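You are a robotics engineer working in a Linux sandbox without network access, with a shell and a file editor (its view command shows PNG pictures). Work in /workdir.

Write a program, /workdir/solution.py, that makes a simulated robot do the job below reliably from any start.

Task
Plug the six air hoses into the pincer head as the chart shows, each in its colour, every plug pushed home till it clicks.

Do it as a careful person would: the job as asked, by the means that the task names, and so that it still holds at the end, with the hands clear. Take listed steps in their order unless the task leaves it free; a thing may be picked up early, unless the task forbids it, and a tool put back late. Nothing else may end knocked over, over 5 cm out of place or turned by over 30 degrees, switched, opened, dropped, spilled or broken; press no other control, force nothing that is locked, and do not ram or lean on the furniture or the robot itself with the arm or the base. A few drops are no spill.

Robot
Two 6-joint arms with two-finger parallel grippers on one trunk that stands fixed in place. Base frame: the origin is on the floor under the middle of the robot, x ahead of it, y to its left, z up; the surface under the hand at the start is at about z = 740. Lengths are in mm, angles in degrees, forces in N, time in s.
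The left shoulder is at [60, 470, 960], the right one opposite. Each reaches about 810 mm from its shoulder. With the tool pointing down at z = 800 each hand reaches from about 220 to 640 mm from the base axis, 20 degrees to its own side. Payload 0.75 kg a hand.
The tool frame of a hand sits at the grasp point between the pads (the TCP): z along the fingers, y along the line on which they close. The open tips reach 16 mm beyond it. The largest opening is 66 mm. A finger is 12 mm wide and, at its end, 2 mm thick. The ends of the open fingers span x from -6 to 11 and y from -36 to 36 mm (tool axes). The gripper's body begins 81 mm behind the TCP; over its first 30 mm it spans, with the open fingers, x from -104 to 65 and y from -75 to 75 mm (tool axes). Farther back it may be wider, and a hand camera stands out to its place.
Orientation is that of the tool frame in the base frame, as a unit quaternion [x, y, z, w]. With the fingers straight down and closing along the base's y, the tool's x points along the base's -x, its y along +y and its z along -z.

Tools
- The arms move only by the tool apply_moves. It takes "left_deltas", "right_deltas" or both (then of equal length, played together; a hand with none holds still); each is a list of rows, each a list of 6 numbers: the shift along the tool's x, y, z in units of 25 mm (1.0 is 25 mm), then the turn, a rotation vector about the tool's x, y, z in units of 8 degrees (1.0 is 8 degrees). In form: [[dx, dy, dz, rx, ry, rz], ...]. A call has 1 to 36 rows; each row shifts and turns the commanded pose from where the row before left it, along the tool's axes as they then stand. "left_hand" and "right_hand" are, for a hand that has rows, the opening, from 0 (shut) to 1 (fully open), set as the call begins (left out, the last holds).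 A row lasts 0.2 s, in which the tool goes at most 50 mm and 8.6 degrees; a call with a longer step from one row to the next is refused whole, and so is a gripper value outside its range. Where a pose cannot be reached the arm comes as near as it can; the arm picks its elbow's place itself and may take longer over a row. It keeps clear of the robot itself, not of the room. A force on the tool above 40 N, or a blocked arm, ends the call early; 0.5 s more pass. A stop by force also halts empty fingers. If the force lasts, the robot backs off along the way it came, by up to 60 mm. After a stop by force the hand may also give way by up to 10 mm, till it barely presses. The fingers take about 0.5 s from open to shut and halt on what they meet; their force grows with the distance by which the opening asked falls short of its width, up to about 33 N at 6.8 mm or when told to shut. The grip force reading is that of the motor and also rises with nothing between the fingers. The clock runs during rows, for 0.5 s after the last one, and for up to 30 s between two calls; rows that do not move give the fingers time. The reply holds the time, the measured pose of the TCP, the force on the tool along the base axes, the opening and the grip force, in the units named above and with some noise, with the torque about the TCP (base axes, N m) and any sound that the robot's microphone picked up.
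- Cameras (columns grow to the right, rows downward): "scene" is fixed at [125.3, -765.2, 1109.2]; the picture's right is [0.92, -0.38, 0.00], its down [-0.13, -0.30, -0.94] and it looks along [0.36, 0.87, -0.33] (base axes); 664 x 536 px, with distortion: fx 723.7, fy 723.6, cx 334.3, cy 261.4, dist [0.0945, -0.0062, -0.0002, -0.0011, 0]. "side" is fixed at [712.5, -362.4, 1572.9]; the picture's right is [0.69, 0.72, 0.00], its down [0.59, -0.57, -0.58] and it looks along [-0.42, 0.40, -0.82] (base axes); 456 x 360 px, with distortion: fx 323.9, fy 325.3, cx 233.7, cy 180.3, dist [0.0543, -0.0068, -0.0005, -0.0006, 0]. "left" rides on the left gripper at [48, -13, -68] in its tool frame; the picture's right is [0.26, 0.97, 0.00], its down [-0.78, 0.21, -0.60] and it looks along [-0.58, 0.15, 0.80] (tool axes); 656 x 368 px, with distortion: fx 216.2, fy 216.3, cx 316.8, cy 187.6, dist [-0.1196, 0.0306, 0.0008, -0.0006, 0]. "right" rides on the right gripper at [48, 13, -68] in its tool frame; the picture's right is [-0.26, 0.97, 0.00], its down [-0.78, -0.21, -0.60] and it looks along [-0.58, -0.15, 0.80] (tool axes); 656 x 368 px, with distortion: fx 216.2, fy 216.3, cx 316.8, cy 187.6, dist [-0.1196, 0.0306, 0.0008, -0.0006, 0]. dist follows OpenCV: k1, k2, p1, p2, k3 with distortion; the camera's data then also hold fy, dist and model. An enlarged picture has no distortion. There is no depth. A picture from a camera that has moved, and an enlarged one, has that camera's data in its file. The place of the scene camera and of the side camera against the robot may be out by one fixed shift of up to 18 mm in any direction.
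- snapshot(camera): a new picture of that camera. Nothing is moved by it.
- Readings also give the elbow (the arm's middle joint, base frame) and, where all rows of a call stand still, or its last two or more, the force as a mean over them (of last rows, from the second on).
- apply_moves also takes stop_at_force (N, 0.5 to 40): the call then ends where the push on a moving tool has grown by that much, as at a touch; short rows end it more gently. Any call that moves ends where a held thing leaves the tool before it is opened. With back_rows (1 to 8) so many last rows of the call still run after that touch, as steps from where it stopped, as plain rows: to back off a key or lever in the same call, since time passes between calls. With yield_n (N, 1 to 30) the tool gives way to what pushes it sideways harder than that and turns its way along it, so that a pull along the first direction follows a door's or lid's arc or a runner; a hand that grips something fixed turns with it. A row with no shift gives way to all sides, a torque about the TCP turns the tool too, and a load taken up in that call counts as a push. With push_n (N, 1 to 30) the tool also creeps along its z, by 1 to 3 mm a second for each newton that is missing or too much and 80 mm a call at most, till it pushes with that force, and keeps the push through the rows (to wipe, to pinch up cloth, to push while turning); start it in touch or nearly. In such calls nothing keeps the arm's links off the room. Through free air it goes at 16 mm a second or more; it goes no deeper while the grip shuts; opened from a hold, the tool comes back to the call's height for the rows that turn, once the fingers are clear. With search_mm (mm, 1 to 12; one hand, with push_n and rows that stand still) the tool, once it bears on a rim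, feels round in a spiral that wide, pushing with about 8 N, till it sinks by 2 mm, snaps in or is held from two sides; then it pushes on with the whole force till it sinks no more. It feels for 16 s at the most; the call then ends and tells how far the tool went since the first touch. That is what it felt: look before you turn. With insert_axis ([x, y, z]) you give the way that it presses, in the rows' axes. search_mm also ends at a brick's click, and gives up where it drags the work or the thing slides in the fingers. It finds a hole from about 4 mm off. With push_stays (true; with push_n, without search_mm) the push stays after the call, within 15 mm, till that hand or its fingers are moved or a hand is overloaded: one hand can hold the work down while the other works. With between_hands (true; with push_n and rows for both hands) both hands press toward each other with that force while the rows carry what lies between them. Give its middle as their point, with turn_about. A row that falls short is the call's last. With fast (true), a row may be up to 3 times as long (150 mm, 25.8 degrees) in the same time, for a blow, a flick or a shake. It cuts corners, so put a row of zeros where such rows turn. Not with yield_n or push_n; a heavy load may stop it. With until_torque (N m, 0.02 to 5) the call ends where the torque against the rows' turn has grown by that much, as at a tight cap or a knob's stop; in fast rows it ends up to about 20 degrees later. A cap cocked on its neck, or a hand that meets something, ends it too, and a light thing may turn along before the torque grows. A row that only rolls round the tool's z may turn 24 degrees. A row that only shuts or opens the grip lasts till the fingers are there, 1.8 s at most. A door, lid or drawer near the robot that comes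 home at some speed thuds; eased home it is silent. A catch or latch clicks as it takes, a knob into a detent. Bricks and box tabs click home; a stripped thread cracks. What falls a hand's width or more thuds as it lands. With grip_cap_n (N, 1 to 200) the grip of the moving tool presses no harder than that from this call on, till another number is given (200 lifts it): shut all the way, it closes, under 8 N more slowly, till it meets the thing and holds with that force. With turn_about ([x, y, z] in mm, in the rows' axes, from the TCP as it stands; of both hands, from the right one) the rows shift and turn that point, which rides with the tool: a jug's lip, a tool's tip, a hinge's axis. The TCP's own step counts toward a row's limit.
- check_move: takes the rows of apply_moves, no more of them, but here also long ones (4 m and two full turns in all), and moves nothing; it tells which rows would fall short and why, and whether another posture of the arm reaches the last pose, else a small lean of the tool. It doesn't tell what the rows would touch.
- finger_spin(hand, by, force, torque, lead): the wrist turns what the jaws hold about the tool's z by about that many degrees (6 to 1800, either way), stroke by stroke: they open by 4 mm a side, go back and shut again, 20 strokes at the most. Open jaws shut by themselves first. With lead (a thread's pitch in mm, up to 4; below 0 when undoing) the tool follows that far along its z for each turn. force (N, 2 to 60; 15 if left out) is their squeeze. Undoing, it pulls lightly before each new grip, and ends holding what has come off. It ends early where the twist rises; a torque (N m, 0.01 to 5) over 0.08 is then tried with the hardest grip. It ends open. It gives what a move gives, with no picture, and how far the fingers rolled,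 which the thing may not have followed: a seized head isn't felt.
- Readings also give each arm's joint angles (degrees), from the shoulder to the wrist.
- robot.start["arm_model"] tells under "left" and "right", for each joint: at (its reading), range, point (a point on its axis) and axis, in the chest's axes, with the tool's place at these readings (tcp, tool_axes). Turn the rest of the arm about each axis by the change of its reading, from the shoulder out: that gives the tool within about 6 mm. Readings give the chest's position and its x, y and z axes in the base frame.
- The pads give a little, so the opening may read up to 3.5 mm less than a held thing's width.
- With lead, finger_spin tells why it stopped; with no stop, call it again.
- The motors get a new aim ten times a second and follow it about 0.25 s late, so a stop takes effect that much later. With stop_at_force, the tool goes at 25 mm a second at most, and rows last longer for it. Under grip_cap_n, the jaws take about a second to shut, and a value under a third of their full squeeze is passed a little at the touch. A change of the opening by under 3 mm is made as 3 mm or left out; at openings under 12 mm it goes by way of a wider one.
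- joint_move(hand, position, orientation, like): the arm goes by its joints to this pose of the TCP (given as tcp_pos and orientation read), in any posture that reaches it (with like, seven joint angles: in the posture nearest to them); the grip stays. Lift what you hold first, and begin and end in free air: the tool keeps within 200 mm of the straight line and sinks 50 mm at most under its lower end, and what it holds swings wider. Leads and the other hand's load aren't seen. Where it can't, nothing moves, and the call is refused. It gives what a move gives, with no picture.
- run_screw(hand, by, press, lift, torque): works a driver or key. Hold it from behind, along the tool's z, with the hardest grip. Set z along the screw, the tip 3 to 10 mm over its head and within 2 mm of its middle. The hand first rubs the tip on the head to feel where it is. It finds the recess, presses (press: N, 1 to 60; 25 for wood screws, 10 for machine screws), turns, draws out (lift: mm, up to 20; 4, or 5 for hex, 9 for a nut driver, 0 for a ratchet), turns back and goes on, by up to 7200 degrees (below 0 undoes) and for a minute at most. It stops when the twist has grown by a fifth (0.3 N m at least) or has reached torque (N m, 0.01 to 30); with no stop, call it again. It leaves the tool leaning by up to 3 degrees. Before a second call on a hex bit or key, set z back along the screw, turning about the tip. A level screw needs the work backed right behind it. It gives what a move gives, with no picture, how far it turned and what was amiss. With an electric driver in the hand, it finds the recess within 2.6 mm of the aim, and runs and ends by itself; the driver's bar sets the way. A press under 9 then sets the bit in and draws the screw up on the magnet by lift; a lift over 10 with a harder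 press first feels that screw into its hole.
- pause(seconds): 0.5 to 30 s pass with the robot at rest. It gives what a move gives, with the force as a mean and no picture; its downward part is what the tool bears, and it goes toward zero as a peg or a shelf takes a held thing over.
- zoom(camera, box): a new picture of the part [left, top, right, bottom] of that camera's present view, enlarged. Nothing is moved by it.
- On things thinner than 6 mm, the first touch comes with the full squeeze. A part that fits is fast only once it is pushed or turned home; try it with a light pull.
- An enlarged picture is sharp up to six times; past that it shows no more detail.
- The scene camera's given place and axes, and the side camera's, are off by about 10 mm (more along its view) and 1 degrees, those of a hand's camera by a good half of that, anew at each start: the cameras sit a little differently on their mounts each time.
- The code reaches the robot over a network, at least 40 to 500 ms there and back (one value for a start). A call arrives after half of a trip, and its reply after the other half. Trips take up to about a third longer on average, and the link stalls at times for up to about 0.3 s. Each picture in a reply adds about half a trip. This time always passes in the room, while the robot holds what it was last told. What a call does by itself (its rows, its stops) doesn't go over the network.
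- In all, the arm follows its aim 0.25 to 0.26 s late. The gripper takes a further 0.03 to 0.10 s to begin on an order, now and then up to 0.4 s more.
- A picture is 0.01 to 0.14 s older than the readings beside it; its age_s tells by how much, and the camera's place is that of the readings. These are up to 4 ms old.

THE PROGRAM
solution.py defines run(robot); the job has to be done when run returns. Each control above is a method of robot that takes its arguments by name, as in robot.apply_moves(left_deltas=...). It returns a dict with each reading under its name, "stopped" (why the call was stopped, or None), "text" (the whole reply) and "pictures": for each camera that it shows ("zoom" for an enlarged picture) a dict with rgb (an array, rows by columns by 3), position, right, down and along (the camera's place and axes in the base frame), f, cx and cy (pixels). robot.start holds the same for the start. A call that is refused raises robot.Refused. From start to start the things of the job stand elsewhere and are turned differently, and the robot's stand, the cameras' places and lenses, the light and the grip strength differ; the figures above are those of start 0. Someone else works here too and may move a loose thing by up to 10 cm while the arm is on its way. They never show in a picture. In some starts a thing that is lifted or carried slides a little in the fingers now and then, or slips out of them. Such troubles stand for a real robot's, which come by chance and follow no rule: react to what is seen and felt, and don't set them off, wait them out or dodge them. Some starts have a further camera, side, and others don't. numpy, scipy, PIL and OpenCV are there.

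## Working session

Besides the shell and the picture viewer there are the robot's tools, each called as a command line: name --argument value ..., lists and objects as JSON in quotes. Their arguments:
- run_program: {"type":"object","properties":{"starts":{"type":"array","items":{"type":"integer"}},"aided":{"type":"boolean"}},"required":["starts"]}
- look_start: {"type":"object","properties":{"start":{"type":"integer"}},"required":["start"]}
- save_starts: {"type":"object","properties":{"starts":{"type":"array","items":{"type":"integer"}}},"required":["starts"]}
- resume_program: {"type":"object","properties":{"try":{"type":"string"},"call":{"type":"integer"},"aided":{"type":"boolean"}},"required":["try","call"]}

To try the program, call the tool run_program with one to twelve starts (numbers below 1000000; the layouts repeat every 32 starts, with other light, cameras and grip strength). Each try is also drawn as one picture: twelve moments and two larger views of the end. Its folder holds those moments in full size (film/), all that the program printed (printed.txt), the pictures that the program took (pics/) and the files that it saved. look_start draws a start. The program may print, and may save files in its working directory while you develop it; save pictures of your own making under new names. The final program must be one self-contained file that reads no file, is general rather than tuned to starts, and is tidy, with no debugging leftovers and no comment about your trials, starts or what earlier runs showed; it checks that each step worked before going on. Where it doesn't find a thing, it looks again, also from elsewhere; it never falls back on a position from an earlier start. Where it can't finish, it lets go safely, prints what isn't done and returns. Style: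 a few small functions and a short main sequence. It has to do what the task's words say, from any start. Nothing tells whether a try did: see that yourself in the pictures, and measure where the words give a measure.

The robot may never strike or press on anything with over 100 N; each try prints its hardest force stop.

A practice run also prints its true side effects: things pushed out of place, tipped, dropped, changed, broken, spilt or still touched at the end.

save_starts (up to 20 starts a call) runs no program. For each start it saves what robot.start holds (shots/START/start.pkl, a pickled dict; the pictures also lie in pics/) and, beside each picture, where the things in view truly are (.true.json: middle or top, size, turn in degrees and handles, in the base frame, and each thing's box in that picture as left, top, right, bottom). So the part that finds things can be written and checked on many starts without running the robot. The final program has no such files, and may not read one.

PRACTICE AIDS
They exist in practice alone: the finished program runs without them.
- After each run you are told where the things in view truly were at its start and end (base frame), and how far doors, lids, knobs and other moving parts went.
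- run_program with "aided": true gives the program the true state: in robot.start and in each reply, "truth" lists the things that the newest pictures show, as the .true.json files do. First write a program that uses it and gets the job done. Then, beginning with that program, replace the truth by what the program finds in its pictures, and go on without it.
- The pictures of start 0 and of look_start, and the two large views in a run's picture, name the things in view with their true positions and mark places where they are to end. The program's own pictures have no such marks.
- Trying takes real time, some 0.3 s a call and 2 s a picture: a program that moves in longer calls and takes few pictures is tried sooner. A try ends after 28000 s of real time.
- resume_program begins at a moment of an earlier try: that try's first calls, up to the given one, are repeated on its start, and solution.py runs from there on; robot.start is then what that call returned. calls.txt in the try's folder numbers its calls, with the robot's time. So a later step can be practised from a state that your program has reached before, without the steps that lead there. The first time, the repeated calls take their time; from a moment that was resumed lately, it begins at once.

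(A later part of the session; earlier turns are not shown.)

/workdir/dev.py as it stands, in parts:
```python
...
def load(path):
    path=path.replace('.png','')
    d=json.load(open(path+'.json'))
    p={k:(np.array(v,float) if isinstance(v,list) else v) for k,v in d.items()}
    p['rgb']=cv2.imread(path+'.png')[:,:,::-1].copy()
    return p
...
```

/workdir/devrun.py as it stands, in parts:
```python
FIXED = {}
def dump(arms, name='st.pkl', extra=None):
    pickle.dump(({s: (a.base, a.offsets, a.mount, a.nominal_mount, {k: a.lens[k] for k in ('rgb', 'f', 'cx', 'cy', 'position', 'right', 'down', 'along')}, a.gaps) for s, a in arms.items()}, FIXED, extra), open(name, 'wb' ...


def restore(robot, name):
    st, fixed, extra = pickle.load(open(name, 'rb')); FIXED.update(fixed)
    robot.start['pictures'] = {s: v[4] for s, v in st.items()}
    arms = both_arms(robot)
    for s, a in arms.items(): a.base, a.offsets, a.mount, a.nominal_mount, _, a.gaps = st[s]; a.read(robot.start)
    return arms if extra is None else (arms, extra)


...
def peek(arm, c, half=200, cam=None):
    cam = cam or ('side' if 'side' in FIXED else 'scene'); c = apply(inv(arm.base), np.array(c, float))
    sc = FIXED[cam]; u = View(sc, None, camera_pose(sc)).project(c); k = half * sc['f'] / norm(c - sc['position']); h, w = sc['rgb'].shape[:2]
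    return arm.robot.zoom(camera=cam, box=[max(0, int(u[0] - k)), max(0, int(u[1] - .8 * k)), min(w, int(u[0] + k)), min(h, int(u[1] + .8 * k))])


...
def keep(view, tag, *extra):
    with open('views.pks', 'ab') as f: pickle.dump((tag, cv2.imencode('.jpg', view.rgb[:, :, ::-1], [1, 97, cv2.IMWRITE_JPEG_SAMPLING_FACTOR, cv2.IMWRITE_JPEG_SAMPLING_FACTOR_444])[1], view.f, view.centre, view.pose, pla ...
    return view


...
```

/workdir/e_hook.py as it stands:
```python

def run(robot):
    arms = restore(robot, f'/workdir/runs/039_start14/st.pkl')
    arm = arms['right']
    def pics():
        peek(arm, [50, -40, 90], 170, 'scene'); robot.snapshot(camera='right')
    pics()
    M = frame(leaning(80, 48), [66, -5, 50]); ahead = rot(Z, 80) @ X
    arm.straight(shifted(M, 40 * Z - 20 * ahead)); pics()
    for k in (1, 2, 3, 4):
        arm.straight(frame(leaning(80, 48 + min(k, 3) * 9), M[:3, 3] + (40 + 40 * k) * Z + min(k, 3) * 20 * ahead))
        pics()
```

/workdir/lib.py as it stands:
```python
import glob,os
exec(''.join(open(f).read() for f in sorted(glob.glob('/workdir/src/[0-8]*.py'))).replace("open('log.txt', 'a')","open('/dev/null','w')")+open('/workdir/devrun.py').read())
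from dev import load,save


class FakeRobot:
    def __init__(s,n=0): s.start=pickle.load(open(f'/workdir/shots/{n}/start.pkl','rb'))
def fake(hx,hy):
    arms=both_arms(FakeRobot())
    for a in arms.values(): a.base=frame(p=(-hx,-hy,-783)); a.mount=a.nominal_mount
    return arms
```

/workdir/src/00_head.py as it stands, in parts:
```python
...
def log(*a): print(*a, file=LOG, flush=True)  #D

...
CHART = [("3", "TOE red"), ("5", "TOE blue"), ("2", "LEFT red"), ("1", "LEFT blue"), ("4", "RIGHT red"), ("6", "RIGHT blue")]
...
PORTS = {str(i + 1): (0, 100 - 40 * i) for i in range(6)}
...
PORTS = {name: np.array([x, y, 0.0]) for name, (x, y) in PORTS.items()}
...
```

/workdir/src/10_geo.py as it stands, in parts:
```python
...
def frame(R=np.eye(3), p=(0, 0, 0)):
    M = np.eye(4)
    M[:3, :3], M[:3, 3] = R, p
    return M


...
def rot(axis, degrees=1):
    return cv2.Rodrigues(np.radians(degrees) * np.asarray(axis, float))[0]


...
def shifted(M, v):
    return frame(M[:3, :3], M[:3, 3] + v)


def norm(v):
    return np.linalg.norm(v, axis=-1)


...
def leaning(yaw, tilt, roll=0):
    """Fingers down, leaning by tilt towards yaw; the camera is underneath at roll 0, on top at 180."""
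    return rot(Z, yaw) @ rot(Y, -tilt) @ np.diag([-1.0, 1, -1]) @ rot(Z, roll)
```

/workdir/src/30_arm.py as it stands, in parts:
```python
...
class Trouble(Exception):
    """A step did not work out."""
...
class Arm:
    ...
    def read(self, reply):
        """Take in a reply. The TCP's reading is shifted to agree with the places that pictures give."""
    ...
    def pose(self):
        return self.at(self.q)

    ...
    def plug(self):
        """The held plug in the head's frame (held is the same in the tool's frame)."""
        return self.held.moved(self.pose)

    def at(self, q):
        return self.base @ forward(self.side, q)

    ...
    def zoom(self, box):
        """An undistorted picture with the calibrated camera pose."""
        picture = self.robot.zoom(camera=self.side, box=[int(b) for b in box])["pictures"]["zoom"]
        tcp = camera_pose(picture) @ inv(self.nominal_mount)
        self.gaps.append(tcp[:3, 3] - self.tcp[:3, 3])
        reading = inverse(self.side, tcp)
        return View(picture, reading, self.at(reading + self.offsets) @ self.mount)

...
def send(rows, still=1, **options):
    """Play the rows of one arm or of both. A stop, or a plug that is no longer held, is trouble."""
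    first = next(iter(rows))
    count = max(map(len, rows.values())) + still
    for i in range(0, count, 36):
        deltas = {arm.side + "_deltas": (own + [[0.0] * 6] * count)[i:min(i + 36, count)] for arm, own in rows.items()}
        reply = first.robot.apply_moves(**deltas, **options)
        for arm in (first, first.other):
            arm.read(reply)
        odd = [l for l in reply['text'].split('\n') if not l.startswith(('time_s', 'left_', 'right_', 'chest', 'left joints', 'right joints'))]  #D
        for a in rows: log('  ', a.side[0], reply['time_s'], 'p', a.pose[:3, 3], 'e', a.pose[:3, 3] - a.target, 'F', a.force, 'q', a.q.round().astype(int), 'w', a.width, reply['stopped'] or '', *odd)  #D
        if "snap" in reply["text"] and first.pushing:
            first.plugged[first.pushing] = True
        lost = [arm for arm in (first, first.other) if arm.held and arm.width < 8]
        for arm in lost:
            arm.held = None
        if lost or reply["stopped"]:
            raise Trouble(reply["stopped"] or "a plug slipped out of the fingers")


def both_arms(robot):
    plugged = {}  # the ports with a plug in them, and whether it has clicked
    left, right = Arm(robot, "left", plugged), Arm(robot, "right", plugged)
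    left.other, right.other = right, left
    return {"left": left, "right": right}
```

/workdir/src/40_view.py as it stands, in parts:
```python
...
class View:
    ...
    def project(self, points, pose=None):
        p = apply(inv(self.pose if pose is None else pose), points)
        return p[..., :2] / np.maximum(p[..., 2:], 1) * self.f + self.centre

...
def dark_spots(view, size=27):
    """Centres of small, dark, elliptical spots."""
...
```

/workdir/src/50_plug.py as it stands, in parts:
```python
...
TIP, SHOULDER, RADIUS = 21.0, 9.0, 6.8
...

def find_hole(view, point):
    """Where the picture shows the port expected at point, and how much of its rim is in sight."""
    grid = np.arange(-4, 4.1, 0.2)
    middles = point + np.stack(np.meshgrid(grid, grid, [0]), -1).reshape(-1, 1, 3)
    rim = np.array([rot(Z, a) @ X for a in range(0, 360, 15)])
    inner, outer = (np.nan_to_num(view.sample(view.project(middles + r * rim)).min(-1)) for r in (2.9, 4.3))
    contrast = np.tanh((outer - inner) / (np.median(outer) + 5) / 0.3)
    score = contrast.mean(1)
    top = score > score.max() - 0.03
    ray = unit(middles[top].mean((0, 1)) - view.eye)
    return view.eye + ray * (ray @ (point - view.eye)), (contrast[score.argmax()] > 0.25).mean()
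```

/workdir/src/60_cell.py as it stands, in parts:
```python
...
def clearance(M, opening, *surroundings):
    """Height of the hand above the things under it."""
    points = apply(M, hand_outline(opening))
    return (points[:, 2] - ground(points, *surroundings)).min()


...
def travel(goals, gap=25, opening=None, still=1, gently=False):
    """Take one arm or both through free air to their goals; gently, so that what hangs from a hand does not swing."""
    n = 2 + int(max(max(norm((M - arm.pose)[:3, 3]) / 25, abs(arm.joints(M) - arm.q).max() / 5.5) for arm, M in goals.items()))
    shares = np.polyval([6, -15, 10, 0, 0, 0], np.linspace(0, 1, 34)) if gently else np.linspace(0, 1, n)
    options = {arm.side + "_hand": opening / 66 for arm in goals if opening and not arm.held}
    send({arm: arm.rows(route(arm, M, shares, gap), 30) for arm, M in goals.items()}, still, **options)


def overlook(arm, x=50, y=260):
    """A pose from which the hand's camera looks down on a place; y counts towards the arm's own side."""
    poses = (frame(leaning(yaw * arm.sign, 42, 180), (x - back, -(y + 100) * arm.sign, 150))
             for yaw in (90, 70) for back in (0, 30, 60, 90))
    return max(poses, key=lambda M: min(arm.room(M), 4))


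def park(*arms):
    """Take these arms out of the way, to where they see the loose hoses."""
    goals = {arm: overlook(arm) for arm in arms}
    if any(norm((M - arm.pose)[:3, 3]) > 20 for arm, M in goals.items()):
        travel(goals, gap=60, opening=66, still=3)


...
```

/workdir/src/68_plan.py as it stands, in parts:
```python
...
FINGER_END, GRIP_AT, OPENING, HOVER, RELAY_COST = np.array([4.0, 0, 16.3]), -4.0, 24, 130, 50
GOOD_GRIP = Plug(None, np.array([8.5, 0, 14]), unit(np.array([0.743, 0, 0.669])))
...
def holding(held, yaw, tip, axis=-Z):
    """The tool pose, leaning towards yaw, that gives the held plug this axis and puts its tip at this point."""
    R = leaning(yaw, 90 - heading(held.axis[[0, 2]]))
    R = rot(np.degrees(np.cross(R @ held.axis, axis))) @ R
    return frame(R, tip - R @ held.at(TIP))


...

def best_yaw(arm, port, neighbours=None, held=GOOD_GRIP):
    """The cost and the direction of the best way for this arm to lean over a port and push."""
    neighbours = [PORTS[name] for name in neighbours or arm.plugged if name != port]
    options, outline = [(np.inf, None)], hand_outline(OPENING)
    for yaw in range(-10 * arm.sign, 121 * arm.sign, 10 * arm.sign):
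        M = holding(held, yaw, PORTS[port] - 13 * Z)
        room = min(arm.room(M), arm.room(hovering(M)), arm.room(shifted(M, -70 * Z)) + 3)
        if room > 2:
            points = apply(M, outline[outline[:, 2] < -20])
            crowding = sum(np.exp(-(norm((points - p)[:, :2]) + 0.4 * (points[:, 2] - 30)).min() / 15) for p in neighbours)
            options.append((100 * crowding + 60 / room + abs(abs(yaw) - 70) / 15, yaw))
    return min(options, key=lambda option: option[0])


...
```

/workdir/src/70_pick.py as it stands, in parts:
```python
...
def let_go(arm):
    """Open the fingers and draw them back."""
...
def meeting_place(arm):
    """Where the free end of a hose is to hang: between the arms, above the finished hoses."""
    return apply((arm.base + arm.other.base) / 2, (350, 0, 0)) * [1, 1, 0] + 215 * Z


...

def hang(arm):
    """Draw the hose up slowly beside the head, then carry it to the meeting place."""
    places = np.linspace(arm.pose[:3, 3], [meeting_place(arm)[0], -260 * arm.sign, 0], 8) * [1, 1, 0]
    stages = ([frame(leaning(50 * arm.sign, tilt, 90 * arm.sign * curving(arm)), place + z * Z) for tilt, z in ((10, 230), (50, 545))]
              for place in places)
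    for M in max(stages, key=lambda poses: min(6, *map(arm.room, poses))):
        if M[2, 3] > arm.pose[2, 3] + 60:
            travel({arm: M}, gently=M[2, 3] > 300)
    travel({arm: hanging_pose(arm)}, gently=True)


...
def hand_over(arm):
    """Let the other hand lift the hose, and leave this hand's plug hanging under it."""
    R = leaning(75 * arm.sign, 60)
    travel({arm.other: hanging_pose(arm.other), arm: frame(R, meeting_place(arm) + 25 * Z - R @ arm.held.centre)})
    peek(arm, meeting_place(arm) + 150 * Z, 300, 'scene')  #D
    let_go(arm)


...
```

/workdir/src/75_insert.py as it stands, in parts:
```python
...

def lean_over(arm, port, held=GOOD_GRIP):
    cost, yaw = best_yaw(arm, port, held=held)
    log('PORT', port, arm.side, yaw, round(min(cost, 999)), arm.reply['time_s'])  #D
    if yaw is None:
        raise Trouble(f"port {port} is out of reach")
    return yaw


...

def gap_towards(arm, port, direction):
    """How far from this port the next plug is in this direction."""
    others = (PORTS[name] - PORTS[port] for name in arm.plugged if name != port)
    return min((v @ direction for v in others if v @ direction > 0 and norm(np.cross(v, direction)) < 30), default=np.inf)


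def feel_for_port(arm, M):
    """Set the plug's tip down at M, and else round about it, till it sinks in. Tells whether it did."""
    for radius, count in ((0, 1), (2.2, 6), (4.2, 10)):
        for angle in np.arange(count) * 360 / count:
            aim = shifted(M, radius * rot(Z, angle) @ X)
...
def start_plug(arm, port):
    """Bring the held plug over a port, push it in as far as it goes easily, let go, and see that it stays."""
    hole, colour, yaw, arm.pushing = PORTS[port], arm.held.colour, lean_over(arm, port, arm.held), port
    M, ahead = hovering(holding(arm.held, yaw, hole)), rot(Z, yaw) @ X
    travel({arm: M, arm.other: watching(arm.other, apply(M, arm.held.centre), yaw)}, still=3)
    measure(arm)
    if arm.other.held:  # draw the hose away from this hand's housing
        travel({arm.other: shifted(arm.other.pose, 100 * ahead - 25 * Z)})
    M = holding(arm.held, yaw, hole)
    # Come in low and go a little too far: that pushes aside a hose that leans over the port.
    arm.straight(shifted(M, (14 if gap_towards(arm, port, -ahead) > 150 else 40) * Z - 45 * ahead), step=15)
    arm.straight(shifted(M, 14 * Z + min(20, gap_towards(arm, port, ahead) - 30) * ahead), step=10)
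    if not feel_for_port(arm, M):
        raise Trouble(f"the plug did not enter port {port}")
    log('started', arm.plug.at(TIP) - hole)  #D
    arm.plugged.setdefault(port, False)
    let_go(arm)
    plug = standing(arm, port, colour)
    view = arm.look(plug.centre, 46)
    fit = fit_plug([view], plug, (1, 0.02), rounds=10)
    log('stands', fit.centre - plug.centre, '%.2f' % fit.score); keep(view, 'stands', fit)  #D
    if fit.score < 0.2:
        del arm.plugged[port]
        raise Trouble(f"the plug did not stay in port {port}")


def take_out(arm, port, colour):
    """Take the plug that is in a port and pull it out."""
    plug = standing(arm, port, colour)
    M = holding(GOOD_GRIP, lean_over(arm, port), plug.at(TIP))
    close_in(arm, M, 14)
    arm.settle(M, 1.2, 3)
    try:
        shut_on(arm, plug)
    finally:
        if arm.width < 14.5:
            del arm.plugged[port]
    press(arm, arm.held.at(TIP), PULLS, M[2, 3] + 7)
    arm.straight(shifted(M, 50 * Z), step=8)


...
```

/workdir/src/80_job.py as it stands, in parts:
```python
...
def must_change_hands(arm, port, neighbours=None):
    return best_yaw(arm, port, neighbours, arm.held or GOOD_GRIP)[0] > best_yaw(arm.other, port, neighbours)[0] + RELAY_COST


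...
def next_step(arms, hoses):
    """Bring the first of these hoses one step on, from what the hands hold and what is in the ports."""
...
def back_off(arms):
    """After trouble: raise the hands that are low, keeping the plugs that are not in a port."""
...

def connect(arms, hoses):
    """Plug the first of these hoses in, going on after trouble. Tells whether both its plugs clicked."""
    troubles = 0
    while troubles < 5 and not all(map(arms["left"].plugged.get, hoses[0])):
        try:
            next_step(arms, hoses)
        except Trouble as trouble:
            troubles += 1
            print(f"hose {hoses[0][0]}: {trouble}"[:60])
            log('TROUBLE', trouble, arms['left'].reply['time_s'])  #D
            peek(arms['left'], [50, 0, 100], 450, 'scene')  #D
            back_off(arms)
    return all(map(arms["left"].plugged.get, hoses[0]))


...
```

```bash
cd /workdir && python3 - <<'E'
import re
def sub(f,a,b,n=1):
    s=open(f).read(); assert s.count(a)>=1,(f,a); open(f,'w').write(s.replace(a,b) if n==0 else s.replace(a,b,n))
# planning: open fingers must not straddle a neighbour's hose
sub('src/68_plan.py','''def best_yaw(arm, port, neighbours=None, held=GOOD_GRIP):
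    """The cost and the direction of the best way for this arm to lean over a port and push."""
''','''def gap_towards(arm, port, direction):
    """How far from this port the next plug is in this direction."""
    others = (PORTS[name] - PORTS[port] for name in arm.plugged if name != port)
    return min((v @ direction for v in others if v @ direction > 0 and norm(np.cross(v, direction)) < 30), default=np.inf)


def best_yaw(arm, port, neighbours=None, held=GOOD_GRIP, taking=False):
    """The cost and the direction of the best way for this arm to lean over a port and push.
    In taking a plug out, the fingers must not pass over another plug: they would shut round its hose too."""
''')
sub('src/68_plan.py','''            options.append((100 * crowding + 60 / room + abs(abs(yaw) - 70) / 15, yaw))''',
'''            trapping = taking and gap_towards(arm, port, rot(Z, yaw) @ -X) < 110
            options.append((100 * crowding + 200 * trapping + 60 / room + abs(abs(yaw) - 70) / 15, yaw))''')
sub('src/75_insert.py','''def gap_towards(arm, port, direction):
    """How far from this port the next plug is in this direction."""
    others = (PORTS[name] - PORTS[port] for name in arm.plugged if name != port)
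    return min((v @ direction for v in others if v @ direction > 0 and norm(np.cross(v, direction)) < 30), default=np.inf)


''','')
sub('src/75_insert.py','''def lean_over(arm, port, held=GOOD_GRIP):
    cost, yaw = best_yaw(arm, port, held=held)
    log('PORT', port, arm.side, yaw, round(min(cost, 999)), arm.reply['time_s'])  #D
''','''def lean_over(arm, port, **options):
    """The direction in which this arm is to lean over a port."""
    yaw = best_yaw(arm, port, **options)[1]
    log('PORT', port, arm.side, yaw, round(min(best_yaw(arm, port, **options)[0], 999)), arm.reply['time_s'])  #D
''')
sub('src/75_insert.py','lean_over(arm, port, arm.held)','lean_over(arm, port, held=arm.held)')
sub('src/75_insert.py','M = holding(GOOD_GRIP, lean_over(arm, port), plug.at(TIP))','M = holding(GOOD_GRIP, lean_over(arm, port, taking=True), plug.at(TIP))')
sub('src/75_insert.py','if fit.score < 0.2:','if fit.score < 0.27:')
s=open('src/50_plug.py').read(); i=s.index('\n\ndef find_hole'); open('src/50_plug.py','w').write(s[:i])
sub('src/30_arm.py','''        reply = first.robot.apply_moves(**deltas, **options)
''','''        try:
            reply = first.robot.apply_moves(**deltas, **options)
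        except first.robot.Refused as refusal:
            raise Trouble(f"a move was refused: {refusal}")
''')
s=open('src/80_job.py').read(); i=s.index('def connect(')
open('src/80_job.py','w').write(s[:i]+'''def unfinished(arms, hoses):
    """Those of these hoses that have not clicked at both ends."""
    return [hose for hose in hoses if not all(map(arms["left"].plugged.get, hose))]


def connect(arms, hoses):
    """Plug the first of these hoses in."""
    for _ in range(25):
        if not unfinished(arms, hoses[:1]):
            return
        next_step(arms, hoses)
    raise Trouble(f"hose {hoses[0][0]} is getting nowhere")


def inspect(arms):
    """Look down on the head from both sides, and strike out every plugged port that shows an open hole."""
    park(*arms.values())
    for arm in arms.values():
        travel({arm: shifted(overlook(arm, 60, 60), 90 * Z)}, still=3)
        view = arm.zoom([110, 0, 530, 236])
        spots = dark_spots(view)
        keep(view, 'inspect', dict(arm.plugged)); log('inspect', *('%s%.0f' % ('*' * (p in arm.plugged), norm(spots - view.project(PORTS[p])).min(initial=99)) for p in PORTS))  #D
        for port in [port for port in arm.plugged if (norm(spots - view.project(PORTS[port])) < 3).any()]:
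            print(f"The plug has come out of port {port}.")
            del arm.plugged[port]
        park(arm)
    peek(arms['left'], [50, 0, 30], 170)  #D


def work_order(arms):
    """The chart's hoses; the spare port's own hose comes last if the one after it has to change hands."""
    return CHART[:4] + CHART[:3:-1] if must_change_hands(arms["left"], "6", PORTS.keys() - {"4"}) else CHART


def persist(arms, step, *arguments):
    """Do a step. After trouble, back off and take it up again from where things stand."""
    for _ in range(8):
        try:
            return step(arms, *arguments)
        except Trouble as trouble:
            print(f"Trouble: {str(trouble).split(';')[0]}.")
            log('TROUBLE', trouble, arms['left'].reply['time_s'])  #D
            peek(arms['left'], [50, 0, 100], 450, 'scene')  #D
            back_off(arms)
    raise Trouble("there was too much trouble")


def put_down(arm):
    """Lay the held plug down: beside the head, or straight below the hand if the hose's other end is in a port."""
    x, y, _ = arm.pose[:3, 3]
    places = [(x, y)] if arm.plugged.keys() & {arm.port, arm.other.port} else [(meeting_place(arm)[0], -260 * arm.sign)]
    M = frame(leaning(70 * arm.sign, 42, 180), (*places[0], 0))
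    travel({arm: shifted(M, (15 - clearance(M, OPENING, arm.plugged, 10)) * Z)}, gap=0, gently=True)
    let_go(arm)


def clear_away(arms):
    """Put down what the hands hold and take them out of the way."""
    if all(arm.held for arm in arms.values()):
        hand_over(min(arms.values(), key=lambda arm: arm.pose[2, 3]))
    for arm in arms.values():
        if arm.held:
            put_down(arm)
    park(*arms.values())
''')
open('src/90_main.py','w').write('''

def run(robot):
    arms = both_arms(robot)
    FIXED.update({k: {n: v[n] for n in ('rgb', 'f', 'cx', 'cy', 'position', 'right', 'down', 'along')} for k, v in robot.start['pictures'].items() if k in ('side', 'scene')})  #D
    with contextlib.suppress(Trouble):
        persist(arms, set_up)
        dump(arms)  #D
        order = work_order(arms)
        for _ in range(len(order) + 2):
            if unfinished(arms, order):
                log('HOSE', unfinished(arms, order)[0], arms['left'].reply['time_s'])  #D
                persist(arms, connect, unfinished(arms, order))
                persist(arms, inspect)
    with contextlib.suppress(Trouble):
        persist(arms, clear_away)
    for number, ring in unfinished(arms, CHART):
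        print(f"Not done: the hose from port {number} to {ring}.")
''')
E
cat > e_res.py <<'E'


def run(robot):
    arms = restore(robot, 'st.pkl') if False else restore(robot, STATE)
E
cat e_hook.py; git -C /workdir status 2>/dev/null | head -1; grep -n "1472\.3\|1470\.\|1468\.\|1939\|1938" runs/043_start3/calls.txt; tail -3 runs/043_start3/calls.txt; grep -n "^PORT 4 right" runs/043_start2/log.txt;  tail -3 runs/043_start2/calls.txt; grep -n -B6 "^PORT 4 right 90 60" runs/043_start3/log.txt | cut -c1-140
```

```text
def run(robot):
    arms = restore(robot, f'/workdir/runs/039_start14/st.pkl')
    arm = arms['right']
    def pics():
        peek(arm, [50, -40, 90], 170, 'scene'); robot.snapshot(camera='right')
    pics()
    M = frame(leaning(80, 48), [66, -5, 50]); ahead = rot(Z, 80) @ X
    arm.straight(shifted(M, 40 * Z - 20 * ahead)); pics()
    for k in (1, 2, 3, 4):
        arm.straight(frame(leaning(80, 48 + min(k, 3) * 9), M[:3, 3] + (40 + 40 * k) * Z + min(k, 3) * 20 * ahead))
        pics()
568:568 1472.3 s apply_moves
751:751 1938.1 s apply_moves
752:752 1938.4 s zoom
750 1937.1 s apply_moves
751 1938.1 s apply_moves
752 1938.4 s zoom
608:PORT 4 right 90 61 1211.3
662 1593.0 s apply_moves
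663 1593.8 s apply_moves
664 1594.0 s zoom
704-started [-0.5 -0.2 -7. ]
705-   l 1461.8 p [ -2.2 -18.8  31. ] e [-0.6  0.9 -2. ] F [ 0.4 -2.8  2. ] q [ 76  55  59 -48  62  98] w 26.9 
706-   l 1463.8 p [-41.  -15.   90.2] e [  2.1   3.2 -14.6] F [ 1.9 -9.3 -2. ] q [ 79  48  61 -45  70  95] w 27.7 
707-stands [ 0.5 -0.  -0.6] 0.50
708-route left 19 lift 60.0 60.0 0.0
709-   l 1472.3 p [ 47.8 354.8 152.3] e [-2.2 -5.2  2.3] F [ 5.7 -0.3 -0.9] q [  5   5 121  51  63  66] w 65.5 
710:PORT 4 right 90 60 1472.3
```

```bash
cd /workdir && python3 - <<'E'
def sub(f,a,b):
    s=open(f).read(); assert s.count(a)==1,(f,a); open(f,'w').write(s.replace(a,b))
sub('src/80_job.py','''    x, y, _ = arm.pose[:3, 3]
    places = [(x, y)] if arm.plugged.keys() & {arm.port, arm.other.port} else [(meeting_place(arm)[0], -260 * arm.sign)]
    M = frame(leaning(70 * arm.sign, 42, 180), (*places[0], 0))
''','''    tied = arm.plugged.keys() & {arm.port, arm.other.port}
    M = frame(leaning(70 * arm.sign, 48), arm.pose[:3, 3] if tied else beside_head(arm))
''')
sub('src/70_pick.py','''def hang(arm):
    """Draw the hose up slowly beside the head, then carry it to the meeting place."""
    places = np.linspace(arm.pose[:3, 3], [meeting_place(arm)[0], -260 * arm.sign, 0], 8) * [1, 1, 0]
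''','''def beside_head(arm):
    """A place on this arm's side of the head."""
    return np.array([meeting_place(arm)[0], -260 * arm.sign, 0])


def hang(arm):
    """Draw the hose up slowly beside the head, then carry it to the meeting place."""
    places = np.linspace(arm.pose[:3, 3], beside_head(arm), 8) * [1, 1, 0]
''')
E
cat > mk.sh <<'E'
#!/bin/bash
# dev build: library + helpers + main (or an experiment)
cd /workdir; cat src/[0-8]*.py devrun.py ${1:-src/90_main.py} > solution.py; python3 -m py_compile solution.py
E
./mk.sh; cat > t3.py <<'E'
from lib import *
H=pickle.load(open('heads.pkl','rb'))
for n in sorted(range(32),key=lambda n:np.ravel(H[n])[1]):
    _,hx,hy=np.ravel(H[n])[:3]; arms=fake(hx,hy); L,R=arms['left'],arms['right']
    o=work_order(arms)
    L.plugged.update({p:True for h in CHART[:2] for p in h}); a=best_yaw(L,'4',taking=True)
    L.plugged.update({p:True for h in CHART[:4] for p in h}); L.plugged['RIGHT blue']=False
    print('%2d %d %4d'%(n,hx,hy),'relay6' if o[-1][0]=='4' else '      ','R %.0f %s'%best_yaw(R,'4',taking=True),'L %.0f %s'%a, end=' | ')
E
python3 t3.py
```

```text
15 321 -117 relay6 R 66 20 L 76 -30 | 20 336   36        R 60 20 L 60 -20 |  3 338  -50 relay6 R 57 20 L 56 -20 |  6 338  -50 relay6 R 57 20 L 56 -20 |  7 339   72        R 56 20 L 55 -20 |  2 342 -129 relay6 R 55 20 L 76 -30 |  0 344   47        R 52 20 L 52 -20 | 12 351   54        R 50 20 L 49 -20 | 16 354  111        R 51 20 L 49 -20 | 10 357  -30 relay6 R 49 20 L 49 -20 | 23 357  105        R 50 20 L 49 -20 | 21 371 -111 relay6 R 50 20 L 68 -30 | 31 372   84        R 49 20 L 48 -20 | 11 381  -60 relay6 R 48 20 L 50 -20 |  4 384   60        R 48 20 L 47 -20 | 13 387    6        R 48 20 L 47 -20 | 25 387  -39 relay6 R 48 20 L 48 -20 | 27 390   -3        R 48 20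 L 47 -20 | 30 390  -57 relay6 R 48 20 L 50 -20 | 19 393   -9        R 48 20 L 47 -20 |  8 396    6        R 48 20 L 47 -20 | 18 400    0        R 48 20 L 47 -20 | 24 408   15        R 48 20 L 47 -20 | 26 408  -24 relay6 R 48 20 L 48 -20 | 14 411   -6        R 48 20 L 48 -20 | 17 420  -50 relay6 R 49 20 L 50 -20 | 22 429   96        R 53 20 L 48 -10 |  5 435   63        R 49 20 L 48 -20 |  1 438  100        R 55 20 L 48 -10 |  9 438  -50 relay6 R 49 10 L 52 -20 | 28 438  100        R 55 20 L 48 -10 | 29 447   33        R 49 20 L 48 -20 | 
```

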